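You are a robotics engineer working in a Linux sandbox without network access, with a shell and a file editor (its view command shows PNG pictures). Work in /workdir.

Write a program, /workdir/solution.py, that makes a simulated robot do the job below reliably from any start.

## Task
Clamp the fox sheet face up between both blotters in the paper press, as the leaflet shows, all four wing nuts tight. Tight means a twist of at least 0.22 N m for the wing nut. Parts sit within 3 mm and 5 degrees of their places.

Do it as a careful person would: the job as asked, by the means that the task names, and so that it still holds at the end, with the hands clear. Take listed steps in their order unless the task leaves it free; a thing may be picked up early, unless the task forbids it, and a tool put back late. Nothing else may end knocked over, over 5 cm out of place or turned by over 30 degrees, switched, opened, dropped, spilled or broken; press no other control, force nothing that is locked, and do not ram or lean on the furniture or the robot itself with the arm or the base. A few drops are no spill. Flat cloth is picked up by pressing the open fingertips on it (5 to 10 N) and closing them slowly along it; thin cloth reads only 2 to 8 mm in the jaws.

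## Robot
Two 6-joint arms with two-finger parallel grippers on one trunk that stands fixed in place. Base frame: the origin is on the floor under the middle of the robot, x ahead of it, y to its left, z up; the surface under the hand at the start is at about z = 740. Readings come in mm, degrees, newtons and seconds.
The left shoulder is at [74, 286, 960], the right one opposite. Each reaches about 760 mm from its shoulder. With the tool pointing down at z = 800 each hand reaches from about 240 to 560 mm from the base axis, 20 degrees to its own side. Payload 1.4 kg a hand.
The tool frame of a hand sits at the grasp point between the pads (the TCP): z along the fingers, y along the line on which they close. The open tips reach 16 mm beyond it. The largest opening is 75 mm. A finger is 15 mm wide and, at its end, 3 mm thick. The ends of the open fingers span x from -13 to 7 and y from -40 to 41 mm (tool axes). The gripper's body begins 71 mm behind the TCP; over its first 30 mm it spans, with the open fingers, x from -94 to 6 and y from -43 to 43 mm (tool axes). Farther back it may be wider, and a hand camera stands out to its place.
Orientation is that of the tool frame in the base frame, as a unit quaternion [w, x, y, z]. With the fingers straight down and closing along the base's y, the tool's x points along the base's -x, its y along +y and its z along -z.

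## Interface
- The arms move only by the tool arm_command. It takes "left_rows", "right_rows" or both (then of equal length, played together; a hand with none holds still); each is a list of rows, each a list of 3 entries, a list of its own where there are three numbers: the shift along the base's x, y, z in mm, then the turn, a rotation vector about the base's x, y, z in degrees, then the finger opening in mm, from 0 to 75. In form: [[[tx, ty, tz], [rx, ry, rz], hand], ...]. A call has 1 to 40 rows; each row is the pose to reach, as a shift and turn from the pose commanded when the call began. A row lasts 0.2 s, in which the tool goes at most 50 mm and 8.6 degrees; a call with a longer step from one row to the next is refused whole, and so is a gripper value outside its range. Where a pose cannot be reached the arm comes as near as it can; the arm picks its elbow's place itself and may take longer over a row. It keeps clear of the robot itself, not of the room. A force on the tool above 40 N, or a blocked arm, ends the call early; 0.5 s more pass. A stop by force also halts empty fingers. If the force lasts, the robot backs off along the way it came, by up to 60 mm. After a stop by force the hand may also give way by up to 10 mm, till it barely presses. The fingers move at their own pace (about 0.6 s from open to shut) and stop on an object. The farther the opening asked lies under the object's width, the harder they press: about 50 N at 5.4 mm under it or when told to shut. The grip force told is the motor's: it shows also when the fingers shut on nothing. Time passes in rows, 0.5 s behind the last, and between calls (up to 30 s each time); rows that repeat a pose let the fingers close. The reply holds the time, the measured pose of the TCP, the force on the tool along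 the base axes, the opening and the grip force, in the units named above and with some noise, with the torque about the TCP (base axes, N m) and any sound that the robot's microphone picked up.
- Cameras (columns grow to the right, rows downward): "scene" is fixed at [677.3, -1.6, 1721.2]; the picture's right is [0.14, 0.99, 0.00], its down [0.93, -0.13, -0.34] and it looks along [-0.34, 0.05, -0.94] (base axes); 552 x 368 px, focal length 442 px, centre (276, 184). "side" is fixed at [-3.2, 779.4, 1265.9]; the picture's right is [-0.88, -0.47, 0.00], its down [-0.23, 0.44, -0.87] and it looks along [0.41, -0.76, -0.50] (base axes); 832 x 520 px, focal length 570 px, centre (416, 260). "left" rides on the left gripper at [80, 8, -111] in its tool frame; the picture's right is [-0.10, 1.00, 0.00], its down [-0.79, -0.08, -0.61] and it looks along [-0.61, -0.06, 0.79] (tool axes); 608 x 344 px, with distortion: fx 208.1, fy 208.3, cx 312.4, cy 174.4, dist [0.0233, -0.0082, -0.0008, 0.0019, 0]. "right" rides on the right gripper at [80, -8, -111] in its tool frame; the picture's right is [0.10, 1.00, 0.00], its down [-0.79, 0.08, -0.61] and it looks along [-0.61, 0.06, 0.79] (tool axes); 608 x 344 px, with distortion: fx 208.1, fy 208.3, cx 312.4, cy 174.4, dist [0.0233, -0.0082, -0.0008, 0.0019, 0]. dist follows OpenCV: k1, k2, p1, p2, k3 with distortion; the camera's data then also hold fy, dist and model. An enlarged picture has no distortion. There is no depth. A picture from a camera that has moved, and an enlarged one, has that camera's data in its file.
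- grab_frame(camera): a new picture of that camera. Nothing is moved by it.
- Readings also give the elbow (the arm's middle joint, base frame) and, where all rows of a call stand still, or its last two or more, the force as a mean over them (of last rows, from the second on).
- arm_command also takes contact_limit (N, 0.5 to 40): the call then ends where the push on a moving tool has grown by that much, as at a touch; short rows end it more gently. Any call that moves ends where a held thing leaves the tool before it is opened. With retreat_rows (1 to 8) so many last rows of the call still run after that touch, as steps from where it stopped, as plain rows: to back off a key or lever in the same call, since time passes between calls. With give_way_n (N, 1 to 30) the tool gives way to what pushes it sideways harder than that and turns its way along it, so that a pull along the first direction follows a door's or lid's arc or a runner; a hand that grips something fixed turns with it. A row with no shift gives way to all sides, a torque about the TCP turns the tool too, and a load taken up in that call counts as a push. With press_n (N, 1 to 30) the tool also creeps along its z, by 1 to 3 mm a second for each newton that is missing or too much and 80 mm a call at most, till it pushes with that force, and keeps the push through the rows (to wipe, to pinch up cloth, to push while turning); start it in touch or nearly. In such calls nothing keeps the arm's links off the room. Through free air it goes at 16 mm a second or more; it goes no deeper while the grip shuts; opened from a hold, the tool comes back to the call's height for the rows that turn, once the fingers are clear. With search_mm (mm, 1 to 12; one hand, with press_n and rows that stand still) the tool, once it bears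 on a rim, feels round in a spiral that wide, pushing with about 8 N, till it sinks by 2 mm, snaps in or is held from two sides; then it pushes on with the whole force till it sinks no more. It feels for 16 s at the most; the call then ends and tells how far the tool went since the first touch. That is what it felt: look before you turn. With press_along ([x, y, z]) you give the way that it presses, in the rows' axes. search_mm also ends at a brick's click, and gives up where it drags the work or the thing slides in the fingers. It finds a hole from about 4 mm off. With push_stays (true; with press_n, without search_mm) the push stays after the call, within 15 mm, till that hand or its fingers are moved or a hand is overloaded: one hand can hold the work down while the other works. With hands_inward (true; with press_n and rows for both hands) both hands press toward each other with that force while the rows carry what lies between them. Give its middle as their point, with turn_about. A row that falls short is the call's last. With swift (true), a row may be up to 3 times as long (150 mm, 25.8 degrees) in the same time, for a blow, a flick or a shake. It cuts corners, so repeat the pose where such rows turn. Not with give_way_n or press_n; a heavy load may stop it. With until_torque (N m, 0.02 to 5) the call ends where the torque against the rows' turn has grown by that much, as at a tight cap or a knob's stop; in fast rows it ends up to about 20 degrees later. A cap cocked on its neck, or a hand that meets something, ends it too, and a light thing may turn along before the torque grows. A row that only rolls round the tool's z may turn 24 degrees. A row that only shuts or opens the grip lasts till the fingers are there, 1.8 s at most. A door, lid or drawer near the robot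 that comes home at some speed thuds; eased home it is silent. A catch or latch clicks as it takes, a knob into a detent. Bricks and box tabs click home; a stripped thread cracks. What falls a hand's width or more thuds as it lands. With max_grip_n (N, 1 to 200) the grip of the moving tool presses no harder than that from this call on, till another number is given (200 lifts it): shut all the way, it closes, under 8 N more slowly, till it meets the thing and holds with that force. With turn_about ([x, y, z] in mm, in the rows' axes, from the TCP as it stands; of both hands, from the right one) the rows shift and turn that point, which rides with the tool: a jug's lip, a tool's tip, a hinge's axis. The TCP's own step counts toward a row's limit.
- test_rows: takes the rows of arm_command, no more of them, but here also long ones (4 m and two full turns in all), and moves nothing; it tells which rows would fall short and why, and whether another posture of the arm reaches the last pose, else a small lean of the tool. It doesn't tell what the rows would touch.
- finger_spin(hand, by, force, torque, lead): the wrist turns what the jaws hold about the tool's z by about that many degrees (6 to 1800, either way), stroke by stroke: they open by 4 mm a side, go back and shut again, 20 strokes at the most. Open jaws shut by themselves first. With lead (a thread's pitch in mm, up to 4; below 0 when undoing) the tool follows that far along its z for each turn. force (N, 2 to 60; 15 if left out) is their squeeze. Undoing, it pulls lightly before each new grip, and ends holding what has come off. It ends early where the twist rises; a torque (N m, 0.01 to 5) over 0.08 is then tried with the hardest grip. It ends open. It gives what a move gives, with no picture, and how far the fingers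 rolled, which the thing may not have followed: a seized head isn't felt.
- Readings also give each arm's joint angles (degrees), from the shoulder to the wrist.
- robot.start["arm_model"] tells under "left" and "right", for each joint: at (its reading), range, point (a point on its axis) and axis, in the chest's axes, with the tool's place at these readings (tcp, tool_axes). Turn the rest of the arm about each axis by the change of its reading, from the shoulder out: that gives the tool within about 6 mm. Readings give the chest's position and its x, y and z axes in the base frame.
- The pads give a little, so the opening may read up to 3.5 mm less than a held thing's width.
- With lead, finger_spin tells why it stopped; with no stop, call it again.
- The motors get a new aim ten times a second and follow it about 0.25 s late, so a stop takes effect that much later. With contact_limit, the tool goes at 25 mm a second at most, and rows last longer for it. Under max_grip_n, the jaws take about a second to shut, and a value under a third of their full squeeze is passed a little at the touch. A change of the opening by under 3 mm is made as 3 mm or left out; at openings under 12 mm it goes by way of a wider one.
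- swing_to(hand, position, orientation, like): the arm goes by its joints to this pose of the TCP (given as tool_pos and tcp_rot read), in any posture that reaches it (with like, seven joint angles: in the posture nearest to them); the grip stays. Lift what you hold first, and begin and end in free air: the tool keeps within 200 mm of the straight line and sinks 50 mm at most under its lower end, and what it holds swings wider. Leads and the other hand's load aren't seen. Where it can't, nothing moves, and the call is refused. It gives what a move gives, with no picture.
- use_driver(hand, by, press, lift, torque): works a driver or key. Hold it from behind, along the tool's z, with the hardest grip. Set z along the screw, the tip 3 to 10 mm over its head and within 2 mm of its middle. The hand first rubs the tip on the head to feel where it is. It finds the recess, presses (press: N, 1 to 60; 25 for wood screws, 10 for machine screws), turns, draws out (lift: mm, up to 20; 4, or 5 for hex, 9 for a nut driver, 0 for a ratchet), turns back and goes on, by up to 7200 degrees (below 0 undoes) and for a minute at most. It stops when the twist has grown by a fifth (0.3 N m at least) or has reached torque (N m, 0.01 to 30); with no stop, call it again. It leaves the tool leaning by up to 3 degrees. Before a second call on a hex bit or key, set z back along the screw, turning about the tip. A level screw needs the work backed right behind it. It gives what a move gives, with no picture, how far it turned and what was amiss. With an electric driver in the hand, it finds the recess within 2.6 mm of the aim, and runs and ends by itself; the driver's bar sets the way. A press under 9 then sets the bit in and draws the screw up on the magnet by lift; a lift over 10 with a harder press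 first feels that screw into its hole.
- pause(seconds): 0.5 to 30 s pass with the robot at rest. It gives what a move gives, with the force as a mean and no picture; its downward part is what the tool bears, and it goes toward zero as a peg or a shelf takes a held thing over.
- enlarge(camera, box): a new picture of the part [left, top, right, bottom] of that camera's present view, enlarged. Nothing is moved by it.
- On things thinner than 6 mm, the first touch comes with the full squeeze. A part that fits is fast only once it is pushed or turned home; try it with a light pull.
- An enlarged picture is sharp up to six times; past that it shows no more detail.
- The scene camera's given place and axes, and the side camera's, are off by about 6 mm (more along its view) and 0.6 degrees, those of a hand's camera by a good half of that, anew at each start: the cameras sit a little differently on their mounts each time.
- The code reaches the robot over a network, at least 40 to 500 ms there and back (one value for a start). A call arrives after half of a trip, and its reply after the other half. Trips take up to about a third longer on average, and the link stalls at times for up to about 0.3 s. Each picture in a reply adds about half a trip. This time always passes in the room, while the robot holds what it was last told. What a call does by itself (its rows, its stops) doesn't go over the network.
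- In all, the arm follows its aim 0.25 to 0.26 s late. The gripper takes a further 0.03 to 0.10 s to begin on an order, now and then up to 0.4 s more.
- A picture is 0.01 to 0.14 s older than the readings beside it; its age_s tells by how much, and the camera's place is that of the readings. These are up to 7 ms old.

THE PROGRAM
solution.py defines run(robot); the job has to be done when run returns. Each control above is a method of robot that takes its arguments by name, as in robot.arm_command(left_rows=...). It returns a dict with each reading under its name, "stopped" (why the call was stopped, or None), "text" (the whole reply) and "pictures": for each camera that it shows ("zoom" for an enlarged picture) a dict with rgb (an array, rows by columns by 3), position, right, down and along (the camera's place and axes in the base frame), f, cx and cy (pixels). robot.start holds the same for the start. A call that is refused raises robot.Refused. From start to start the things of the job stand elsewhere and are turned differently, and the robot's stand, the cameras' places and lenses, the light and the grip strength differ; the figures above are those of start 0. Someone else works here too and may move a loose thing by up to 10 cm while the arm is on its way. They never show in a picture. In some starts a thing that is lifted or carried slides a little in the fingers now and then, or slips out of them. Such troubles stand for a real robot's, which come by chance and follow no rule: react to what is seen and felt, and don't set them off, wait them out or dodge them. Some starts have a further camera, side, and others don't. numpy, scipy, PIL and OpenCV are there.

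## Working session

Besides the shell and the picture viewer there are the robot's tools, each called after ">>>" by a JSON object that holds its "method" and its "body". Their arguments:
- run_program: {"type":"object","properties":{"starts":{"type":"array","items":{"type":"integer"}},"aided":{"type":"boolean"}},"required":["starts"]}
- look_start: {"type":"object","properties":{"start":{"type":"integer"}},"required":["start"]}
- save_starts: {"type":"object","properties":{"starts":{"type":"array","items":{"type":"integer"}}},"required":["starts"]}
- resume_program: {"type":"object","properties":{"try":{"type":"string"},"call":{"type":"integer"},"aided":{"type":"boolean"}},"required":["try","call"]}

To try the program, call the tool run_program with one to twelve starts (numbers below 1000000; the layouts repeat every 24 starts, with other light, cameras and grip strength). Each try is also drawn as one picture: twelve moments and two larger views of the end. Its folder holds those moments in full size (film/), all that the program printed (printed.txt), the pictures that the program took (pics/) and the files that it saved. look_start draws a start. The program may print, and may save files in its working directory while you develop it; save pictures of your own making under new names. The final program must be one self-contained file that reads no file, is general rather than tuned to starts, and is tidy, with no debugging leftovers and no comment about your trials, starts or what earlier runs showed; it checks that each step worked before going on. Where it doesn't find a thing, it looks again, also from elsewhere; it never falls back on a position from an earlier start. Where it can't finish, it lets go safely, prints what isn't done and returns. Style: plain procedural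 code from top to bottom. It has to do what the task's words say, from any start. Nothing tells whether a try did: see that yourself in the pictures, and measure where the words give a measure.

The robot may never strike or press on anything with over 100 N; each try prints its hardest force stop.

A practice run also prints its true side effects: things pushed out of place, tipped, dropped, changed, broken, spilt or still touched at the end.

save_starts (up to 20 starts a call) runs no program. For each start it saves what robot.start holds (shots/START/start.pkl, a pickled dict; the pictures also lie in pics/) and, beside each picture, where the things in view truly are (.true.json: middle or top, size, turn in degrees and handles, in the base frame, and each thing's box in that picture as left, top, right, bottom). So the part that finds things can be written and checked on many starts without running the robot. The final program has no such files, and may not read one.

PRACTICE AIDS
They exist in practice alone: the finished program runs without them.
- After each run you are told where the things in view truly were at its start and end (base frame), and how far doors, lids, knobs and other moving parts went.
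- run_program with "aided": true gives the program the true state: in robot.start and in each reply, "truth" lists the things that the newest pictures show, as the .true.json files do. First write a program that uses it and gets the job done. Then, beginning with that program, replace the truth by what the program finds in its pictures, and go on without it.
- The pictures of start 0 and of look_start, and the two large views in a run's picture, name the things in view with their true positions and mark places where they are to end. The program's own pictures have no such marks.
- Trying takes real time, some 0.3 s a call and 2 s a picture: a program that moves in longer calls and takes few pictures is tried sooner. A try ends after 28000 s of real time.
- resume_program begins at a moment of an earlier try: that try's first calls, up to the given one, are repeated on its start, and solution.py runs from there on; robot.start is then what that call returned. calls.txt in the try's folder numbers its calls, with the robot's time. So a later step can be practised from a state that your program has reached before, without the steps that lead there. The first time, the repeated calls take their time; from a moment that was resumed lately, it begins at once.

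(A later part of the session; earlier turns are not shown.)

```bash
cd /workdir && cat src/j_small.py src/k_nuts.py
```

```text
# ---------------------------------------------------------------- washers and nuts in the hand

# With this lean the wrist stands over the fingertips, so the arm hardly moves as they turn.
SPIN_LEAN = 11


def lies_flat(part):
    return tilt_of(part.T) < 14


def underside(kind):
    return kind.middle[2] - kind.half[2]


def grip_size(part):
    """The part's width where it is gripped, and the opening with which the fingers come."""
    if part.kind is WASHER:
        return 22, 36
    return (16, 30) if lies_flat(part) else (39.5, 54)


def grip_pose(part, turn, lean):
    """The tool round a washer, the hub of a standing nut or the wing tips of a lying one."""
    T = part.T
    if lies_flat(part):
        bottom = apply(T, underside(part.kind) * Z)
        return tips_round(bottom + 4 * Z, pointing_down(heading(T[:3, 0]) + turn, lean), bottom[2])
    if part.kind is WASHER:
        return tips_round(apply(T, 3 * Z), pointing_down(heading(T[:3, 2]) + turn, lean), max(BOARD_Z, T[2, 3] - 9))
    level = apply(T, np.vstack(NUT.body))[:, 2].min()
    return tips_round(apply(T, 12 * Z), pointing_down(heading(T[:3, 0]) + 90 + turn, lean), level)


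def roomiest(arm, choices, opening, skip, lift=45):
    """Of the choices (tool pose, yaw), the room to spare and the yaw of the best; the wrist is rather left straight."""
    rated = []
    for T, yaw in choices:
        room = min(15, room_for(arm, T, opening, skip, lift=lift))
        rated.append((room - abs(joints_for(arm, T)[0][5]) / 200 + whim() * (room > 4), room, yaw))
    return max(rated)[1:]


def best_grip(arm, part, lean, original=None):
    """The room to spare and the turn of the best grip with this lean; a part may be a stand-in for its original."""
    turns = range(0, 360, 20) if part.kind is WASHER and lies_flat(part) else (0, 180)
    return roomiest(arm, [(grip_pose(part, turn, lean), turn) for turn in turns], grip_size(part)[1], [name_of(original or part)])


def pick_small(arm, part, turn, lean):
    """Takes a washer or a nut, unless the hand's camera shows it lying otherwise than was thought; tells which."""
    width, opening = grip_size(part)
    travel(arm, shifted(grip_pose(part, turn, lean), 42 * Z), opening)
    if not look_at(arm, part, 18):
        return False
    above = shifted(grip_pose(part, turn, lean), (np.ptp(apply(part.T, np.vstack(part.kind.body))[:, 2]) + 4) * Z)
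    checked(glide(arm, above))
    settle(arm, above, 1.2)
    if not look_at(arm, part, 6):
        checked(rise(arm, 25))
        return False
    T = grip_pose(part, turn, lean)
    bear_down(arm, T)
    log("down", between(T, tool_pose(arm)), arm.force)  # DEV
    if tool_pose(arm)[2, 3] > T[2, 3] + 4:
        raise Trouble("the fingers did not get down beside the part")
    take_hold(arm, part, width)
    carry(arm, inv(T) @ part.T)
    checked(send(arm, [forward(arm, arm.q)]))
    checked(rise(arm, 35))
    return True


def in_tool_axes(arm, view):
    back = inv(tool_pose(arm))
    return SimpleNamespace(**{**vars(view), "T": back @ view.T, "screens": [apply(back, body) for body in view.screens]})


def see_hold(arm, view):
    """Measures how the small part lies in the hand; that it has sunk or tipped is believed only where it is plain."""
    view, kind = in_tool_axes(arm, view), arm.held.kind
    hold, found = best_fit(view, kind, [shifted(arm.hold, x * X) for x in (0, 2, -2, -5)], 2.5, [4, 0.3, 0.02, 0.05, 0.05, 3], 0.75)
    sunk, sunk_fit = best_fit(view, kind, [hold, shifted(hold, [-2, 0, 3])], 2.5, [4, 0.3, 2, 0.05, 0.05, 3], max(0.7, found))
    tipped, tipped_fit = best_fit(view, kind, [sunk], 2.5, [4, 0.3, 2, 0.05, 8, 3])
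    show("hold", view, hold[:3, 3], found, sunk[:3, 3], sunk_fit, between(arm.hold, tipped)[4], tipped_fit)  # DEV
    if abs(sunk[2, 3] - hold[2, 3]) > 2 and sunk_fit > found + 0.03:
        hold, found = sunk, sunk_fit
    if abs(between(hold, tipped)[4]) > 3 and tipped_fit > found + 0.1:
        hold, found = tipped, tipped_fit
    if found < 0.4:
        raise Trouble("the part is no longer in the hand as it was")
    carry(arm, hold)


# ---------------------------------------------------------------- putting parts on the studs

def new_seats():
    """For each stud, in crosswise order: the parts on it, and how far its nut has come."""
    return [SimpleNamespace(index=i, washer=None, nut=None, down=False, tight=False) for i in (0, 2, 1, 3)]


def stud_tip(seat, base=None):
    return apply(job.base if base is None else base, STUDS[seat.index] + STUD_HEIGHT * Z)


def bare_length(seat):
    return STUD_HEIGHT - stack_height(3) - PLATE_THICK - (8 if seat.washer else 0)


def bare_stud(seat):
    """The stud as far as it shows, in axes at its tip."""
    length = bare_length(seat)
    marks = [circle(-length * Z, 11, 40) + (dark_inside,)] if seat.washer else []
    return make_kind([np.vstack([cylinder(4, -length, -1), circle(0 * Z, 3, 32)[0]])], steely, any_edge, 0.8, marks)


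def on_stud(seat, yaw, lean, base=None):
    """The tool pose in which the hand holds a part that is all the way down on the stud."""
    bottom = stud_tip(seat, base) - bare_length(seat) * Z
    return tips_round(bottom + 4 * Z, pointing_down(yaw, lean), bottom[2])


def names_at(seat):
    return ["stud%d" % seat.index] + [name_of(part) for part in (seat.washer, seat.nut) if part]


def best_approach(arm, seat, lean):
    """The room to spare and the yaw with which a washer is best put on this stud."""
    yaws = heading(stud_tip(seat) - arm.root) + np.arange(-100, 101, 20)
    return roomiest(arm, [(on_stud(seat, yaw, lean), yaw) for yaw in yaws], 36, names_at(seat), 60)


def find_stud(view, seat, tip, reach):
    T, found = locate(view, bare_stud(seat), [flat(*tip)], reach, [reach, reach, 0.4, 0.01, 0.01, 0.01])
    show("stud", view, T[:3, 3] - tip, found)  # DEV
    if found < 0.4:
        raise Trouble("a stud is not where it was seen")
    return T[:3, 3]


def see_stud(arm, seat, tip, reach):
    """Measures in one picture the part in the hand and the stud below it; returns the stud's tip."""
    body = np.vstack(arm.held.kind.body)
    view = hand_view(arm, np.vstack([apply(tool_pose(arm) @ arm.hold, body), tip, tip - 20 * Z]), reach + 6)
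    see_hold(arm, view)
    view.screens += [apply(tool_pose(arm) @ arm.hold, piece) for piece in arm.held.kind.body]
    return find_stud(view, seat, tip, reach)


def holding_over(arm, tip, yaw, gap):
    """The tool pose that holds the part level and its underside gap mm over the tip."""
    R = inv(arm.hold)[:3, :3]
    T = flat(*tip + (gap - underside(arm.held.kind)) * Z, yaw - heading(-R[:, 0]))
    return T @ inv(arm.hold)


def gap_over(arm, tip):
    return apply(tool_pose(arm) @ arm.hold, underside(arm.held.kind) * Z) - tip


def landing(arm, tip):
    """How far from the tip the held part comes down when the arm dips."""
    gap = gap_over(arm, tip)
    return (gap + (gap[2] + 0.5) * dip_way(arm))[:2]


def line_up(arm, seat, tip, yaw, aside):
    """Aims the held part, from just above, at the stud, guided by the hand's camera; returns the stud's tip."""
    hover = shifted(holding_over(arm, tip, yaw, 0), -7 * dip_way(arm))
    checked(glide(arm, hover, speed=10))
    for _ in range(4):
        if not 3 < gap_over(arm, tip)[2] < 11 or np.hypot(*landing(arm, tip)) > 4:
            settle(arm, shifted(holding_over(arm, tip, yaw, 0), -7 * dip_way(arm)), 3, 3)
        trim(arm, lambda: landing(arm, tip) - aside)
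        tip = see_stud(arm, seat, tip, 3)
        log("lined", landing(arm, tip), gap_over(arm, tip)[2])  # DEV
        if np.hypot(*landing(arm, tip) - aside) < 0.7:
            break
    return tip


def touch_downs(arm, seat, yaw):
    """Lets the held part down on the stud, again and again with a slightly other aim; yields the stud's tip."""
    travel(arm, holding_over(arm, stud_tip(seat), yaw, 28))
    tip = see_stud(arm, seat, stud_tip(seat), 18)
    for ahead, across in ((0, 0), (0, 0), (1.3, 0), (-1.3, 0), (0, 1.3), (0, -1.3)):
        tip = line_up(arm, seat, tip, yaw, (rot(Z, yaw) @ [ahead, across, 0])[:2])
        dip(arm, gap_over(arm, tip)[2] + 10)
        log("touch", gap_over(arm, tip), arm.force)  # DEV
        yield tip
        checked(rise(arm, 10 - gap_over(arm, tip)[2], 5))
    raise Trouble("a washer or a nut does not go on its stud")


def washer_place(seat, tip):
    return flat(*tip - (bare_length(seat) - 4) * Z)


def washer_is_on(view, seat, tip):
    """Whether the view shows a washer lying round this stud, which had none."""
    place = washer_place(seat, tip)
    view.screens.append(apply(flat(*tip), cylinder(4.5, 4 - bare_length(seat), 0)))
    T, found = best_fit(view, WASHER, [place], 3, [2, 2, 0.05, 0.05, 0.05, 0.05])
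    show("seated", view, between(place, T), found)  # DEV
    return found > 0.45 and np.linalg.norm(between(place, T)[:2]) < 4


def fit_washer(arm, seat, yaw):
    for tip in touch_downs(arm, seat, yaw):
        if gap_over(arm, tip)[2] > -4:
            push(arm, -4 * Z)
        if gap_over(arm, tip)[2] < -4:
            break
    checked(glide(arm, holding_over(arm, tip, yaw, 2 - bare_length(seat)), speed=5))
    washer = arm.held
    let_go(arm, 36)
    checked(rise(arm, 35))
    if not washer_is_on(hand_view(arm, washer_place(seat, tip)[:3, 3], 28), seat, tip):
        raise Trouble("a washer did not stay on its stud")
    washer.T, washer.state, seat.washer = washer_place(seat, stud_tip(seat)), "on", washer


# ---------------------------------------------------------------- wing nuts

PITCH, NUT_OPENING = 1.25, 56
# The nuts are first left this far over their washers, so that none of them tips the plate.
SLACK = 0.9
TIGHT_TORQUE = 0.36


def middle_yaw(arm, point):
    """The yaw of the hand over the point at which the wrist can turn equally far both ways."""
    outward = heading(point - arm.root)
    return outward - joints_for(arm, round_hub(point, outward))[0][5]


def spin_room(arm, seat, base=None):
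    """The room to spare that the arm has for half-turn strokes at this stud."""
    outward, room = heading(stud_tip(seat, base) - arm.root), 99
    for turn in (0, 90, -90, 45, -45):
        T = on_stud(seat, outward + turn, SPIN_LEAN, base)
        room = min(room, joints_for(arm, shifted(T, 40 * Z))[1], joints_for(arm, T)[1])
        if room < 0 or room_for(arm, T, NUT_OPENING, ["stud", "part", "base", "plate", "handle"], lift=40) < 0:
            return -1
    return room


def spinners(seat):
    """The arms that can turn a nut on this stud, the one with the most room first."""
    rated = [(spin_room(arm, seat), arm) for arm in job.arms]
    return [arm for room, arm in sorted(rated, key=lambda r: -r[0]) if room > 0]


def round_hub(bottom, yaw):
    """The tool pose with the fingers round the hub of a nut whose underside is at this point."""
    return tips_round(bottom + 6 * Z, pointing_down(yaw, SPIN_LEAN), bottom[2] + 3)


def swing(arm, T, axis, degrees, speed=25, **options):
    """Takes the tool from T round the upright line through the point axis."""
    poses = [turned(T, axis, Z, a) for a in np.linspace(0, degrees, int(abs(degrees) / 12) + 2)[1:]]
    return glide(arm, *poses, speed=speed, **options)


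def see_nut(arm, seat, foot, gap, yaws):
    """Measures a nut on its stud: the middle of the washer's top, the gap between them and the wings' heading."""
    view = hand_view(arm, [foot - 8 * Z, foot + 30 * Z], 28)
    nut, found = locate(view, NUT, [flat(*foot + gap * Z, yaw) for yaw in yaws], 12, [10, 10, 0.02, 0.02, 0.02, 8])
    own = SimpleNamespace(**{**vars(view), "screens": view.screens + [apply(nut, piece) for piece in NUT.body]})
    under = flat(*nut[:2, 3], foot[2] - 4)
    away = unit((foot - view.T[:3, 3]) * [1, 1, 0])
    rim = make_kind(WASHER.body, darkness, dark_inside, 1)
    washer, washer_fit = best_fit(own, rim, [shifted(under, d * away) for d in (0, 3, -3, 6, -6)], 3,
                                  [5, 5, 0.02, 0.02, 0.02, 0.02], 0.7)
    show("washer", own, washer[:3, 3] - foot, washer_fit)  # DEV
    foot, sight = apply(washer, 4 * Z), nut[:3, 3] - view.T[:3, 3]
    gap = nut[2, 3] - foot[2] + sight[2] * ((foot - nut[:3, 3]) @ away) / (sight @ away)
    nut, found = best_fit(view, NUT, [pose(nut[:3, :3], foot + gap * Z)], 1.5, [0.1, 0.1, 3, 0.02, 0.02, 5])
    show("nut", view, nut[2, 3] - foot[2], heading(nut[:3, 0]), found)  # DEV
    if found < 0.2 or washer_fit < 0.35 or not -3 < nut[2, 3] - foot[2] < 11:
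        raise Trouble("a nut does not stand on its stud as it should")
    gap = max(0, nut[2, 3] - foot[2])
    seat.nut.T = flat(*stud_tip(seat) + (gap - bare_length(seat)) * Z, heading(nut[:3, 0]))
    return foot, gap, heading(nut[:3, 0])


def check_studs():
    """Looks with the fixed camera whether a washer or a nut has stayed on a stud or has left it."""
    for seat in job.seats:
        tip = stud_tip(seat)
        view = scene_view(tip, 40)
        rings = np.array([circle(tip + 10 * Z, radius, 48)[0] for radius in (11, 13, 15, 17)])
        brass = brassy(sample(view.image, project(view, rings))).reshape(8, -1).mean(0).max()
        show("census", view, seat.index, brass)  # DEV
        if not seat.washer and washer_is_on(view, seat, tip):
            seat.washer = new_part(WASHER, washer_place(seat, tip), "on")
            job.washers.append(seat.washer)
        elif seat.washer and not seat.nut and brass > 0.25:
            seat.nut = new_part(NUT, flat(*tip - 3 * Z), "on")
            job.nuts.append(seat.nut)
        elif seat.nut and not seat.down and brass < 0.1:
            seat.nut.state, seat.nut = "loose", None


def start_nut(arm, seat):
    """Sets the held nut on the stud, gives it half a turn and tries with a light pull that the thread has taken."""
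    yaw = middle_yaw(arm, stud_tip(seat)) + 90
    for tip in touch_downs(arm, seat, yaw):
        checked(swing(arm, holding_over(arm, tip, yaw, -9), tip, -180, 18))
        checked(glide(arm, holding_over(arm, tip, yaw - 180, 7), speed=4))
        log("pull", gap_over(arm, tip), arm.force)  # DEV
        if gap_over(arm, tip)[2] < 2.5 and arm.force[2] < -2.5:
            break
        checked(glide(arm, holding_over(arm, tip, yaw - 180, 12), speed=4))
        checked(swing(arm, holding_over(arm, tip, yaw - 180, 12), tip, 180))
    checked(send(arm, [forward(arm, arm.q)]))
    seat.nut = arm.held
    let_go(arm, NUT_OPENING, "on")


def wings_at(arm, foot, wings):
    """The yaw that lines the fingers up with the wings, and how far the wrist can turn on from there."""
    middle = middle_yaw(arm, foot)
    ahead = 18 + wrap(wings - middle - 18, 180)
    return middle + ahead, ahead + 108


def come_to_nut(arm, seat):
    """Brings the open fingers to a nut on its stud and measures it."""
    foot = stud_tip(seat) - bare_length(seat) * Z
    gap, wings = seat.nut.T[2, 3] - foot[2], heading(seat.nut.T[:3, 0])
    if np.linalg.norm(tool_pose(arm)[:3, 3] - foot) > 45:
        travel(arm, shifted(round_hub(foot + gap * Z, wings_at(arm, foot, wings)[0]), 26 * Z), NUT_OPENING)
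    return see_nut(arm, seat, foot, gap, wings + np.arange(0, 180, 15))


def shut_round(arm, T, width):
    """Shuts the fingers at T on a hub or a stud; goes higher where they meet the washer and lower where they miss."""
    opening = arm.opening
    for _ in range(4):
        settle(arm, T, 1.5, 3)
        gap = fingers(arm, 0)
        log("hub", between(T, tool_pose(arm))[:3], gap)  # DEV
        if width - 4 < gap < width + 2:
            return T
        fingers(arm, opening)
        T = shifted(T, (tool_pose(arm)[2, 3] - T[2, 3] + (3 if gap > width else -3)) * Z)
        checked(glide(arm, T, speed=5))
    raise Trouble("the fingers did not close on a nut or a stud as they should")


def take_hub(arm, bottom, yaw):
    """Turns the open fingers round the stud to the yaw and shuts them on the nut's hub."""
    T, here, outward = round_hub(bottom, yaw), tool_pose(arm), heading(bottom - arm.root)
    start = outward + wrap(heading(-here[:3, 0]) - outward)
    height = (here[2, 3] - T[2, 3]) * (here[2, 3] - T[2, 3] > 8)
    if abs(yaw - start) > 3:
        checked(swing(arm, shifted(round_hub(bottom, start), height * Z), bottom, yaw - start))
    if height:
        checked(glide(arm, T, speed=10))
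    return shut_round(arm, T, 16)


def turn_nut(arm, bottom, wings, degrees, torque, speed):
    """Turns a nut in strokes by the degrees or up to the torque; tells whether the torque stopped it."""
    while degrees > 20:
        yaw, travel_left = wings_at(arm, bottom, wings)
        stroke = min(degrees, 180, travel_left)
        reply = swing(arm, take_hub(arm, bottom, yaw), bottom, -stroke, speed, until_torque=torque)
        log("stroke", stroke, wrap(yaw - heading(-tool_pose(arm)[:3, 0]) - 90) + 90, arm.torque[2], arm.gap, reply["stopped"])  # DEV
        fingers(arm, NUT_OPENING)
        regain(arm)
        if reply["stopped"]:
            return True
        bottom, wings, degrees = bottom - stroke * PITCH / 360 * Z, yaw - stroke + 1, degrees - stroke
    return False


def run_down(arm, seat):
    """Turns a started nut down until it is close over its washer."""
    for _ in range(5):
        foot, gap, wings = come_to_nut(arm, seat)
        degrees = (gap - SLACK) / PITCH * 360
        seat.down = degrees < 90
        if seat.down:
            break
        turn_nut(arm, foot + gap * Z, wings, min(degrees, 1260), 0.2, 25)
    checked(rise(arm, 35))
    if not seat.down:
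        raise Trouble("a nut does not run down")


def tighten(arm, seat):
    """Turns a nut by half a turn at the most; tells whether it got tight and how far it went."""
    foot, gap, wings = come_to_nut(arm, seat)
    tight = turn_nut(arm, foot + gap * Z, wings, 180, TIGHT_TORQUE, 7.5)
    went = (wings - see_nut(arm, seat, foot, gap, wings + np.arange(0, 180, 15))[2] + 10) % 180 - 10
    log("TIGHTEN", seat.index, gap, tight, went)  # DEV
    checked(rise(arm, 35))
    return tight, went
```

```bash
cd /workdir && cat src/l_moving.py src/m_steps.py
```

```text
# ---------------------------------------------------------------- moving things to where the arms can work

# The larger this is, in square mm, the later the towed press swings in behind its stud.
SWING_LAG = 36000


def see_press(guesses, reach):
    """Measures with the fixed camera where the closed press stands, which is near one of the guessed bases."""
    plates = [base @ inv(job.base) @ job.plate.T for base in guesses]
    view = scene_view([apply(T, corners(PRESS)) for T in plates], reach + 15)
    T, found = best_fit(view, PLATE, nudged(best_overlaps(view, PLATE, plates, reach)[0]), 5, [30, 30, 0.02, 0.02, 0.02, 5], 0.8)
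    show("press", view, between(plates[0], T), found)  # DEV
    if found < 0.45:
        raise Trouble("the press is not where it was")
    press_is_at(levelled(levelled(T, job.plate.T[2, 3]) @ inv(job.plate.T) @ job.base, BASE_Z))


def leading_seat(shift):
    return max(job.seats, key=lambda seat: stud_tip(seat) @ shift)


def towed(shift):
    """Where the base ends when its leading stud is drawn along by the shift: it swings in behind that stud."""
    seat, base = leading_seat(shift), job.base
    for _ in range(5):
        tip = stud_tip(seat, base)
        swing_in = np.degrees(np.cross(tip - base[:3, 3], shift / 5)[2] / SWING_LAG)
        base = shifted(turned(base, tip, Z, swing_in), shift / 5)
    return base


def off_path(target, points):
    """How far the points lie from the ground that the press may sweep on its way to the target."""
    way = between(job.base, target)
    return np.min([box_distance(twisted(job.base, share * way * [1, 1, 1, 1, 1, turn]), (*PRESS, 200), points)
                   for share in np.linspace(0, 1, 10) for turn in (0.3, 1.5)], axis=0)


def within_one_reach(base, spare):
    seats = sorted(job.seats, key=lambda seat: -stud_tip(seat, base)[0])
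    return any(all(spin_room(arm, seat, base) > spare for seat in seats) for arm in job.arms)


def working_place():
    """The nearest place for the press where one hand can turn all four nuts."""
    if within_one_reach(job.base, 6):
        return job.base
    rack = apply(job.rack, along_sides(corners((50, 70)), 6)[0])
    shifts = sorted(itertools.product(range(-200, 41, 10), range(-105, 361, 15), [0]), key=lambda d: np.hypot(1.2 * d[0], d[1]))
    bases = [towed(np.array(shift, float)) for shift in shifts]
    for inset, spare in ((72, 15), (58, 12), (45, 9)):
        for base in bases:
            if (over_board(base[:3, 3], -inset) and within_one_reach(base, spare)
                    and off_path(base, rack).min() > min(10, off_path(job.base, rack).min() - 3)):
                return base
    raise Trouble("there is no place where a hand reaches all four studs")


def haul(arm, way, weight=0.0):
    """Slides the gripped press along the twist, bearing this weight, and lets go; tells how far the hand came.

    The pull that this takes is learnt from how far the soft arm falls short.
    """
    start, length, share = tool_pose(arm), np.linalg.norm(way[:2]) + 0.01, 0.0
    pull = 2 * unit(way[:3])
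    for _ in range(int(length / 25) + 8):
        goal = twisted(start, way * min(share + 30 / length, 1))
        arm.burden = -pull - weight * Z
        checked(glide(arm, goal, speed=6))
        share = between(start, tool_pose(arm))[:2] @ way[:2] / length ** 2
        log("haul", share * length, pull[:2], between(goal, tool_pose(arm)), arm.force)  # DEV
        if (1 - share) * length < 3:
            break
        pull = pull + 0.09 * between(tool_pose(arm), goal)[:3] * [1, 1, 0]
        pull = pull * min(1, 16 / np.linalg.norm(pull))
    arm.burden = 0 * Z
    checked(send(arm, joint_rows(arm, [arm.q], 8)))
    come = between(start, tool_pose(arm)) * [1, 1, 0, 0, 0, 1]
    let_go(arm, NUT_OPENING, "laid")
    checked(rise(arm, 45))
    park(arm)
    return come


def take_stud(arm, seat, yaw):
    if seat.nut:
        foot, gap, wings = come_to_nut(arm, seat)
        return take_hub(arm, foot + gap * Z, wings_at(arm, foot, wings)[0])

    def round_stud(tip):
        return tips_round(tip - 4 * Z, pointing_down(yaw, SPIN_LEAN), tip[2] - 0.75 * bare_length(seat))

    tip = stud_tip(seat)
    travel(arm, shifted(round_stud(tip), 22 * Z), 36)
    tip = find_stud(hand_view(arm, [tip, tip - 20 * Z], 26), seat, tip, 18)
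    checked(glide(arm, shifted(round_stud(tip), 14 * Z), round_stud(tip), speed=8))
    return shut_round(arm, round_stud(tip), 8)


def tow_press(target):
    """Draws the press along by a stud, so that nothing rubs on the sheets, which are not clamped yet."""
    seat = leading_seat(between(job.base, target)[:3])
    shift, options = stud_tip(seat, target) - stud_tip(seat), []
    for arm, turn in itertools.product(job.arms, range(-80, 81, 20)):
        yaw = heading(stud_tip(seat) - arm.root) + turn
        T = on_stud(seat, yaw, SPIN_LEAN)
        room = min(room_for(arm, T, NUT_OPENING, names_at(seat)), joints_for(arm, shifted(T, shift + 40 * Z))[1], 12)
        options.append((room - abs(turn) / 100, arm, yaw))
    room, arm, yaw = max(options, key=lambda o: o[0])
    if room < 0:
        raise Trouble("no hand can draw the press to where it is wanted")
    log("TOW", arm.name, seat.index, shift, between(job.base, target), room)  # DEV
    job.home = job.base if job.home is None else job.home
    take_stud(arm, seat, yaw)
    guess = towed(haul(arm, np.r_[shift, 0, 0, 0])[:3])
    see_press([turned(guess, stud_tip(seat, guess), Z, a) for a in (0, 4, -4, 8, -8, 12, -12, 16, -16)], 16)
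    rel("blotter", "press plate")  # DEV


def plan_slide(target):
    """The arm and the grip on the handle with which the press can be slid to the target."""
    options, skip = [], ["handle", "plate", "stud", "base"] + [name_of(part) for part in press_parts()]
    for arm, (grip, lean) in itertools.product(job.arms, handle_grips()):
        ends = [job.plate.T @ grip, target @ inv(job.base) @ job.plate.T @ grip]
        room = room_along(arm, ends + [shifted(T, 45 * Z) for T in ends])
        if (room > 1 and posture_ok(arm, ends[0], HANDLE_OPENING, 1, skip[:2])
                and posture_ok(arm, ends[1], HANDLE_OPENING, 5, skip)):
            options.append((min(room, 24) - abs(lean) / 4, arm, grip))
    if not options:
        raise Trouble("no hand can slide the press to where it is wanted")
    return max(options, key=lambda o: o[0])[1:]


def slide_press(target):
    """Slides the clamped press by its handle, with a part of its weight taken off the board."""
    arm, grip = plan_slide(target)
    log("SLIDE", arm.name, grip[:3, 2], between(job.base, target))  # DEV
    plate = job.plate.T
    take_handle(arm, grip)
    come = haul(arm, between(job.base, target), 4)
    job.plate.T = plate
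    see_press(swivelled(twisted(job.base, come), (0, 4, -4)), 20)
    rel("blotter", "press plate")  # DEV


def setting_down(kind, hold, R, spot):
    """The tool pose, turned as R, in which the held part or the fingers just touch the spot."""
    T = pose(R, spot - R @ apply(hold, kind.middle))
    lowest = np.vstack([apply(T @ hold, np.vstack(kind.body)), apply(T, TIP_CORNERS)])[:, 2].min()
    return shifted(T, (spot[2] - lowest) * Z)


def righting_lean(hold, wanted=0):
    """The lean in which the hand holds the part most nearly at the wanted tilt, and by how much it misses that."""
    miss, lean = min((abs(tilt_of(pose(pointing_down(0, lean), 0 * Z) @ hold) - wanted), lean) for lean in range(-28, 45, 3))
    return lean, miss


def free_spots(part, near, target):
    """Places on the board with room for the fingers and off the press's way, nearest to the point first."""
    grid = itertools.product(np.arange(30 - BOARD[0], 120, 20), np.arange(30 - BOARD[1], BOARD[1] - 29, 20), [0])
    spots = apply(job.board, list(grid))
    room = clearances(np.c_[spots + 8 * Z, np.zeros(len(spots))][:, None], ["table", "board", name_of(part)]).min(0)
    spots = spots[(room > 42) & (off_path(target, spots) > 52)]
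    return spots[np.argsort(np.linalg.norm(spots - near, axis=1))]


def ways_to_take(part, righting, original=None):
    """Arm, turn, lean and the lean for setting down, for all grips on a part; the best first.

    A nut that has tipped beyond its side is righted in steps, from one way of resting to the next.
    """
    options, tilt = [], tilt_of(part.T)
    wanted, allowed = (0, 35) if tilt < 105 else (85, 12) if tilt < 150 else (118, 12)
    for arm, lean in itertools.product(job.arms, range(-25, 45, 6)):
        for turn in [best_grip(arm, part, lean)[1]] if lies_flat(part) else (0, 180):
            T = grip_pose(part, turn, lean)
            later, miss = righting_lean(inv(T) @ part.T, wanted) if righting else (lean, 0)
            room = room_for(arm, T, grip_size(part)[1], [name_of(original or part)]) if miss < allowed else 0
            if room > 0:
                rating = min(room, 8) - miss / 2 - (abs(lean - 8) + abs(later - 8)) / 12 + whim()
                options.append((rating, arm, turn, lean, later))
    return [option[1:] for option in sorted(options, key=lambda o: -o[0])]


def plan_setting_down(arm, part, hold, lean, takers, target):
    """The tool pose that sets the part on a free spot: upright for one of the takers, else ready for righting."""
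    near = np.mean([hand.root * [1, 1, 0] + [330, 0, BOARD_Z] for hand in [arm] + takers[:1]], axis=0)
    for spot in free_spots(part, near, target)[:40]:
        for turn in (0, 30, -30, 60, -60, 90, -90):
            T = setting_down(part.kind, hold, pointing_down(heading(spot - arm.root) + turn, lean), spot)
            if room_for(arm, T, grip_size(part)[1], [name_of(part)]) < 3:
                continue
            laid = SimpleNamespace(kind=part.kind, T=T @ hold)
            if tilt_of(laid.T) > 40:
                if ways_to_take(laid, True, part):
                    return T
                continue
            laid.T = levelled(laid.T, spot[2] - underside(part.kind))
            if not takers or any(best_grip(taker, laid, SPIN_LEAN, part)[0] > 4 for taker in takers):
                return T
    return None


def set_down(arm, T):
    part = arm.held
    travel(arm, shifted(T, 35 * Z))
    settle(arm, shifted(T, 35 * Z), 3, 2)
    bear_down(arm, T, 2)
    let_go(arm, min(75, arm.gap + 16))
    checked(rise(arm, 40))
    look_at(arm, part, 14)


def move_small(parts, takers, target):
    """Brings one of the washers or nuts to a free spot off the press's way, if it can be upright and to a taker."""
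    for righting, wanted in ((True, takers), (True, []), (False, [])):
        for part in parts:
            if lies_flat(part) and wanted is not takers:
                continue
            for arm, turn, lean, later in ways_to_take(part, righting)[:12]:
                hold = inv(grip_pose(part, turn, lean)) @ part.T
                T = plan_setting_down(arm, part, hold, later, wanted, target)
                if T is not None:
                    log("MOVE", arm.name, part.T[:3, 3], tilt_of(part.T), turn, lean, later, T[:3, 3])  # DEV
                    if pick_small(arm, part, turn, lean):
                        set_down(arm, T)
                    return
    raise Trouble("no hand can move a loose part to a better place")


# ---------------------------------------------------------------- the steps of the job

def loose(parts):
    return [part for part in parts if part.state == "loose"]


def in_the_way(target):
    """The loose parts that the press would meet on its way to the target."""
    if np.linalg.norm(between(job.base, target)) < 1:
        return []
    return [part for part in loose(job.washers + job.nuts) if off_path(target, part.T[:3, 3]) < 16 + part.kind.half[0]]


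def plan_washer(target):
    """The best way to bring a flat washer straight to a bare stud, or None; those in the press's way go first."""
    options, first = [], [name_of(part) for part in in_the_way(target)]
    for arm, lean in itertools.product(job.arms, (SPIN_LEAN, 0, 22)):
        takes = [best_grip(arm, part, lean) + (part,) for part in loose(job.washers) if lies_flat(part)]
        puts = [best_approach(arm, seat, lean) + (seat,) for seat in job.seats if not seat.washer]
        for (take_room, turn, part), (put_room, yaw, seat) in itertools.product(takes, puts):
            if take_room > 0 and put_room > 3:
                rating = min(take_room, put_room, 8) - abs(lean - SPIN_LEAN) / 6 + 20 * (name_of(part) in first) + whim()
                options.append((rating, arm, part, turn, lean, seat, yaw))
    return max(options, key=lambda o: o[0])[1:] if options else None


def bring_press(target):
    for part in in_the_way(target):
        move_small([part], [], target)
    tow_press(target)


def put_washers():
    for _ in range(20):
        bare = [seat for seat in job.seats if not seat.washer]
        if not bare:
            rel("blotter", "press plate", "spacer washer"); snapshot("washers")  # DEV
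            return
        if not loose(job.washers):
            raise Trouble("a washer was not found")
        target = working_place()
        option = plan_washer(target)
        takers = [arm for arm in job.arms if any(best_approach(arm, seat, SPIN_LEAN)[0] > 3 for seat in bare)]
        if option:
            arm, part, turn, lean, seat, yaw = option
            log("WASHER", arm.name, part.T[:3, 3], turn, lean, seat.index, yaw)  # DEV
            if pick_small(arm, part, turn, lean):
                fit_washer(arm, seat, yaw)
        elif target is job.base or takers and (in_the_way(target) or not all(map(lies_flat, loose(job.washers)))):
            first = [name_of(part) for part in in_the_way(target)]
            move_small(sorted(loose(job.washers), key=lambda w: (name_of(w) not in first, lies_flat(w))), takers, target)
        else:
            bring_press(target)
    raise Trouble("the washers are not all on")


def plan_nut():
    """The best way to bring a standing nut straight to a stud that has none, or None."""
    options = []
    for seat in job.seats:
        for arm in [] if seat.nut else spinners(seat):
            for part in filter(lies_flat, loose(job.nuts)):
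                room, turn = best_grip(arm, part, SPIN_LEAN)
                if room > 0:
                    rating = min(room, 6) + min(spin_room(arm, seat), 10) / 2 - part.T[1, 3] / 1000 + whim()
                    options.append((rating, arm, part, turn, seat))
    return max(options, key=lambda o: o[0])[1:] if options else None


def bring_nut(bare):
    """Starts a nut on a stud or, where none lies ready for that, moves one to where it can be taken to the bare one."""
    option = plan_nut()
    if option:
        arm, part, turn, seat = option
        log("NUT", arm.name, part.T[:3, 3], turn, seat.index)  # DEV
        if pick_small(arm, part, turn, SPIN_LEAN):
            start_nut(arm, seat)
    else:
        move_small(sorted(loose(job.nuts), key=lambda nut: -nut.T[1, 3] - 30 * whim()), spinners(bare), job.base)


def put_nuts():
    for _ in range(30):
        target = working_place()
        started = [seat for seat in job.seats if seat.nut and not seat.down]
        bare = [seat for seat in job.seats if not seat.nut]
        if target is not job.base:
            bring_press(target)
        elif started:
            arms = spinners(started[0])
            run_down(min(arms, key=lambda arm: np.linalg.norm(tool_pose(arm)[:3, 3] - stud_tip(started[0]))), started[0])
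            snapshot("down%d" % sum(seat.down for seat in job.seats))  # DEV
        elif not bare:
            return
        elif not loose(job.nuts):
            raise Trouble("a nut was not found")
        else:
            bring_nut(bare[0])
    raise Trouble("the nuts are not all on")


def tighten_nuts():
    """Goes round crosswise until none of the nuts gives any more at the full twist."""
    firm = 0
    for seat in job.seats * 9:
        arms = spinners(seat)
        if not arms:
            bring_press(working_place())
            continue
        tight, went = tighten(max(arms, key=lambda arm: arm.side), seat)
        firm = 0 if not tight else firm + 1 if went < 12 else 1
        rel("press plate", "wing nut", "press base")  # DEV
        if firm == 4:
            snapshot("tight")  # DEV
            return
    raise Trouble("the nuts are not all tight")


def return_press():
    for shift, turn in ((5, 3), (8, 5), (20, 10)):
        way = between(job.base, job.base if job.home is None else job.home)
        if np.linalg.norm(way[:2]) < shift and abs(way[5]) < turn:
            return
        slide_press(job.home)
    raise Trouble("the press is not back at its place")


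def calibrate_arms():
    for arm in job.arms:
        if not arm.calibrated:
            calibrate(arm)
    snapshot("cal")  # DEV


# ---------------------------------------------------------------- recovery

def put_away(arm):
    """Sets a held washer or nut down on a free spot."""
    part = arm.held
    checked(rise(arm, 35))
    T = plan_setting_down(arm, part, arm.hold, righting_lean(arm.hold)[0], [], job.base)
    if T is None:
        raise Trouble("there is no free spot for the part in the hand")
    set_down(arm, T)


def on_a_stud(part, T):
    """Whether the part is a nut that is so low over a stud that its thread may have taken."""
    return part.kind is NUT and any(np.linalg.norm(T[:3, 3] - stud_tip(seat) + 8 * Z) < 14 for seat in job.seats)


def make_safe(arm):
    """Relaxes the arm, sets down what it holds, except a sheet, and takes the hand clear."""
    part = arm.held
    arm.burden = arm.burden * Z * (not job.closed)
    note(job.robot.pause(seconds=1))
    regain(arm)
    send(arm, joint_rows(arm, [against_friction(arm, arm.q, arm.q)], 8))
    if any(part is sheet for sheet in job.sheets):
        checked(rise(arm, 30))
        return
    if part is job.plate and arm.gap > 12 and not job.closed:
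        put_plate_back(arm)
    elif part and part is not job.plate and arm.gap > 8 and not on_a_stud(part, tool_pose(arm) @ arm.hold):
        put_away(arm)
    release(arm)


def release(arm):
    """Opens the hand where it is and takes it up where it is near anything."""
    arm.burden = 0 * Z
    let_go(arm, max(arm.opening, arm.gap + 20))
    if job.closed:
        job.plate.T, job.plate.state = plate_place(), "laid"
    if clearance(arm_balls(arm, arm.q, arm.opening)) < 25:
        rise(arm, 40)


def lower_load(arm):
    """Lowers what the hand holds until it is just over whatever is beneath."""
    for _ in range(4):
        glide(arm, shifted(tool_pose(arm), -max(0, clearance(tool_balls(tool_pose(arm), arm.opening, arm.load))) * Z), speed=8)


def withdraw(arm):
    """Lets go safely of anything that the hand still holds and folds the arm away."""
    for action in (make_safe, lower_load, release):
        try:
            if arm.held or arm.opening < 10:
                action(arm)
        except (Trouble, job.robot.Refused) as trouble:
            print("While letting go: %s." % trouble)
    try:
        park(arm)
    except (Trouble, job.robot.Refused) as trouble:
        print("The %s arm is not folded away: %s." % (arm.name, trouble))


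def progress():
    return job.stacked + job.closed + sum(bool(seat.washer) + bool(seat.nut) + seat.down for seat in job.seats)


def whim():
    """A random amount for rating a choice; it grows with the setbacks since the last progress, so other ways get tried."""
    return 2.5 * job.setbacks * job.chance.random() if job.setbacks and progress() <= job.reached else 0.0


def attempt(step):
    """Runs a step; after trouble it makes the hands safe, looks round anew and goes on with the step."""
    job.setbacks, job.reached = 0, progress()
    while True:
        try:
            if job.troubled:
                for arm in job.arms:
                    make_safe(arm)
                survey()
                job.troubled = False
            return step()
        except (Trouble, job.robot.Refused) as trouble:
            log("TROUBLE", step.__name__, repr(trouble)); snapshot("trouble%d" % job.calls)  # DEV
            job.setbacks = 1 if progress() > job.reached else job.setbacks + 1
            job.troubled, job.reached = True, max(job.reached, progress())
            if job.setbacks == 8:
                raise Trouble(str(trouble))


def start_job(robot):
    job.robot = robot
    job.robot = Spy(robot)  # DEV
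    job.arms = [make_arm("left"), make_arm("right")]
    note(robot.start)
    job.scene_pose = camera_pose(robot.start["pictures"]["scene"])
    job.sheets, job.plate = [new_part(kind, None, "racked") for kind, _, _ in SLOTS], new_part(PLATE, None)
    job.washers, job.nuts, job.seats = [], [], new_seats()
    job.base = job.home = None
    job.setbacks, job.chance = 0, np.random.default_rng(0)
    job.stacked, job.surveyed, job.closed, job.troubled = 0, False, False, False


STEPS = [(survey, "finding the parts"), (calibrate_arms, "calibrating the arms"), (stack_sheets, "laying the sheets"),
         (lay_plate, "laying the plate"), (put_washers, "putting on the washers"), (put_nuts, "putting on the nuts"),
         (tighten_nuts, "tightening the nuts"), (return_press, "sliding the press back to its place")]


def do_steps(steps):
    for i, (step, _) in enumerate(steps):
        try:
            attempt(step)
        except Trouble as trouble:
            print("Not done: %s (%s)." % (", ".join(name for _, name in steps[i:]), trouble))
            return False
    return True


def run(robot):
    start_job(robot)
    if do_steps(STEPS):
        print("The press is loaded and its four nuts are tight.")
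    for arm in job.arms:
        withdraw(arm)
```

```bash
cd /workdir && cat src/dev.py off.py ed.py t15.py; ls runs/046_start56 | head -30
```

```text
# development aids
import pickle, time, os
np.set_printoptions(precision=2, suppress=True, linewidth=200)
_n = [0]
def log(*a):
    with open('log.txt', 'a') as f:
        print('[%.0f #%d]' % (getattr(job, 'now', 0), getattr(job, 'calls', 0)), *[('%.2f' % x if isinstance(x, (float, np.floating)) else x) for x in a], file=f)
def overlay(view):
    im = np.ascontiguousarray(view.image[:, :, ::-1].astype('u1'))
    v, uv, w, g = getattr(job, 'last_fit', (None,) * 4)
    if v is view:
        for p, gg, ww in zip(uv, g, w):
            if abs(p).max() < 5000: cv2.circle(im, (int(p[0]), int(p[1])), 1, (0, 255, 0) if gg > .3 else (0, 0, 255) if ww > .3 else (255, 0, 0), -1)
    return im
def show(name, view, *a, **extra):
    _n[0] += 1
    os.makedirs('dbg', exist_ok=True)
    f = 'dbg/%03d_%s' % (_n[0], name)
    cv2.imwrite(f + '.jpg', overlay(view), [1, 88])
    pickle.dump(dict(rgb=view.image.astype('u1'), T=view.T, f=view.f, centre=view.centre, screens=view.screens, tools=[tool_pose(x) for x in job.arms], gaps=[x.gap for x in job.arms], **extra), open(f + '.pkl', 'wb'))
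    log(f[4:], *a)
def load_view(f):
    d = pickle.load(open(f, 'rb'))
    return SimpleNamespace(image=d['rgb'].astype('f4'), **d)
class Spy:
    def __init__(s, r): s.r = r; s.start = r.start; s.Refused = r.Refused; job.calls = 0; job.truth = r.start.get('truth')
    def __getattr__(s, k):
        def call(**kw):
            job.calls += 1
            r = getattr(s.r, k)(**kw)
            job.now = r.get('time_s', getattr(job, 'now', 0))
            if r.get('truth'): job.truth = r['truth']
            odd = [l for l in r['text'].split('\n') if not l.startswith(('time_s', 'left_', 'right_', 'chest', 'left joints', 'right joints', 'taken')) and 'times; it has' not in l]
            if odd: log('   >>', k, ' | '.join(odd)[:400])
            return r
        return call
KINDS = dict(NUT=NUT, WASHER=WASHER, PLATE=PLATE, BLOTTER=BLOTTER, FOX=FOX)
class _P(pickle.Pickler):
    def persistent_id(s, o):
        for k, v in KINDS.items():
            if o is v: return k
class _U(pickle.Unpickler):
    def persistent_load(s, k): return KINDS[k]
def snapshot(name):
    d = {k: v for k, v in vars(job).items() if k not in ('robot', 'last_fit')}
    with open('state_%s.pkl' % name, 'wb') as f: _P(f).dump((d, job.robot.start))
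    log('snapshot', name)
def load_state(f):
    d, start = _U(open(f, 'rb')).load()
    vars(job).update(d)
    for a in job.arms: a.burden = getattr(a, 'burden', 0 * Z)
    for k, v in dict(setbacks=0, chance=np.random.default_rng(0), home=None, stacked=3, surveyed=True, troubled=False, closed=job.plate.state=='laid').items():
        if not hasattr(job, k): setattr(job, k, v)
    if not hasattr(job, 'seats'): job.seats = new_seats()
    return start
def restore(robot, f):
    start = load_state(f); calls = job.calls
    now = robot.start
    job.robot = Spy(robot); job.robot.start = start; job.calls = calls
    if 'left_tool_pos' in now: note(now)
def truth(name):
    return [t for t in job.truth if t['name'] == name]
def shot(name, cam, P, pad):
    if cam == 'side': v = enlarged('side', camera_pose(job.robot.start['pictures']['side']), P, pad)
    elif cam == 'scene': v = scene_view(P, pad)
    else: v = hand_view(cam, P, pad)
    show(name, v); return v
def record(arm, part, options):
    with open('moves.pkl', 'ab') as f: pickle.dump((arm.name, np.array([inverse(arm, T)[0] for T in part]), arm.q, arm.held and arm.held.kind.half[0], arm.force, arm.torque, arm.gap, list(options)), f)
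def rel(*names):
    if not job.truth: return
    job.robot.grab_frame(camera='scene')
    if not truth('press base'): return log('TRUE no base')
    b=truth('press base')[0]
    log('TRUE',b['centre'][:2],b['yaw'],[(t['name'][-5:],np.subtract(t['centre'],b['centre']).tolist(),wrap(t['yaw']-b['yaw'],180),t['tilt']) for name in names for t in truth(name) if t['tilt'] not in (88,92) and t is not b])

def resume(robot, name):
    import glob
    best = None
    for f in sorted(glob.glob('/workdir/runs/*/state_%s.pkl' % name))[::-1][:60]:
        d, _ = _U(open(f, 'rb')).load()
        miss = abs(d['now'] - robot.start['time_s'])
        if best is None or miss < best[0]: best = (miss, f)
        if miss < 1.2: break
    restore(robot, best[1]); log('RESUMED', best[1][14:], best[0])

def tr(name,near):
    job.robot.grab_frame(camera='scene')
    c=[t for t in job.truth if t['name']==name]
    if not c: log('TRUE none',name);return
    t=min(c,key=lambda t:np.linalg.norm(np.subtract(t['centre'],near)))
    log('TRUE',t['name'],t['centre'],t.get('yaw'),t.get('tilt'))
    return t

def probe(arm, seat):
    foot, gap, wings = come_to_nut(arm, seat)
    take_hub(arm, foot, wings_at(arm, foot, wings)[0])
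    q0 = arm.q.copy(); c0 = inverse(arm, arm.command)[0]; out = []
    for k in range(1, 30):
        T = turned(forward(arm, c0), forward(arm, q0)[:3, 3], Z, -1.2 * k)
        send(arm, [T, T, T])
        out.append((round(float(q0[5] - arm.q[5]), 1), round(float(arm.torque[2]), 2)))
        if arm.torque[2] > 0.6: break
    log('PROBE', seat.index, out)
    send(arm, [forward(arm, arm.q)]); fingers(arm, NUT_OPENING)
    log('PROBE went', wings - see_nut(arm, seat, foot, gap, wings + np.arange(0, 180, 15))[2])
    rise(arm, 35)
# offline job state from the saved truth
from lib import *
import json,glob,lib
class FR:
    Refused=Exception
def things(s):
    d={}
    for f in glob.glob(f'shots/{s}/pics/*.true.json'):
        t=json.load(open(f));th=t if isinstance(t,list) else t.get('things',t)
        for x in th: d[(x['name'],tuple(x['centre']))]=x
    return list(d.values())
def setup(s):
    job.truth=None;job.surveyed=True;job.home=None;job.setbacks=0;job.chance=np.random.default_rng(0)
    r=FR();r.start=pickle.load(open(f'shots/{s}/start.pkl','rb'));job.robot=r
    job.arms=[make_arm('left'),make_arm('right')];note(r.start)
    for a in job.arms: a.q=np.array([85*a.side,-5,5,-20,0,0.]);a.command=forward(a,a.q)
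    job.scene_pose=camera_pose(r.start['pictures']['scene'])
    th=things(s);g=lambda n:[x for x in th if x['name']==n]
    h=dict(centre=np.add(g('fox sheet')[0]['centre'],[0,-49,0]),yaw=-90);job.board=flat(h['centre'][0]-45,h['centre'][1]+260,748,0)
    b=g('press base')[0];job.base=flat(*b['centre'][:2],BASE_Z,b['yaw']+90)
    job.base=job.base@flat(0,0,0,0 if b['size'][0]<b['size'][1] else 90)
    p=g('press plate')[0];job.plate=new_part(PLATE,flat(*p['centre'][:2],748,p['yaw']+(90 if p['size'][0]<p['size'][1] else 0)))
    job.rack=flat(*h['centre'][:2],748,h['yaw']+90)
    job.sheets=[new_part(k,slot_pose(job.rack,i),'racked') for i,(k,_,_) in enumerate(SLOTS)]
    job.washers=[]
    for w in g('spacer washer'):
        c=np.array(w['centre']);T=flat(*c)
        if w.get('tilt',0)>10:
            l=apply(inv(job.board),c);ax=int(np.argmax(np.abs(l[:2])-BOARD));dn=job.board[:3,ax]*np.sign(l[ax])
            T=pose(rot(np.cross(Z,dn),w['tilt']),c)
        job.washers.append(new_part(WASHER,T))
    job.nuts=[]
    for n in g('wing nut'):
        c=n['centre']
        job.nuts.append(new_part(NUT,flat(c[0],c[1],748+8,n['yaw'])@pose(rot(X,-90),-10*Y) if n.get('tilt',0)>45 else flat(c[0],c[1],748,n['yaw'])))
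lib.log=lambda *a:print(*[('%.1f'%x if isinstance(x,(float,np.floating)) else x) for x in a])
def after_sheets():
    for i,sh in enumerate(job.sheets): sh.T=sheet_places(i)[0];sh.state='laid'
import re
def sub(f,a,b,n=1):
    f='/workdir/src/'+f
    s=open(f).read(); assert a in s,(f,a); open(f,'w').write(s.replace(a,b) if n==0 else s.replace(a,b,n))
def func(f,name,new):
    f='/workdir/src/'+f
    s=open(f).read()
    m=re.search(r'^def %s\(.*?(?=^\n\n(?:def |# -|[A-Z_]+ = )|\Z)'%name,s,re.S|re.M); assert m,(f,name)
    tail=s[m.end():]
    new=new.strip('\n')
    open(f,'w').write(s[:m.start()]+(new+'\n'+(tail if tail else '\n\n') if new else tail[2:]))
from t14 import *
d=sys.argv[1]; M=moves(d)
np.set_printoptions(precision=2,suppress=True,linewidth=220,floatmode='fixed',sign=' ')
n=0;last={}
lo,hi=int(sys.argv[2]),int(sys.argv[3])
for i,m in enumerate(M):
    name,qs,q,held,F,Tq,gap,opt=m
    p=last.get(name); last[name]=q
    if p is None: continue
    if held and held<30:
        n+=1
        if lo<=n<hi: print(i,name[0],'%2d'%(len(qs)-1),'dc',qs[-1]-qs[0],'dq',q-p,'e',qs[-1]-q,'Fz %.0f'%F[2])
calls.txt
dbg
film
film.png
log.txt
moves.pkl
pics
printed.txt
solution.py
state_cal.pkl
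state_laid0.pkl
state_laid1.pkl
state_laid2.pkl
state_plate.pkl
state_sheets.pkl
state_trouble1193.pkl
state_trouble1492.pkl
state_trouble1575.pkl
state_trouble1644.pkl
state_trouble1713.pkl
state_trouble1782.pkl
state_trouble1863.pkl
state_trouble191.pkl
state_trouble1919.pkl
state_trouble697.pkl
state_trouble905.pkl
```

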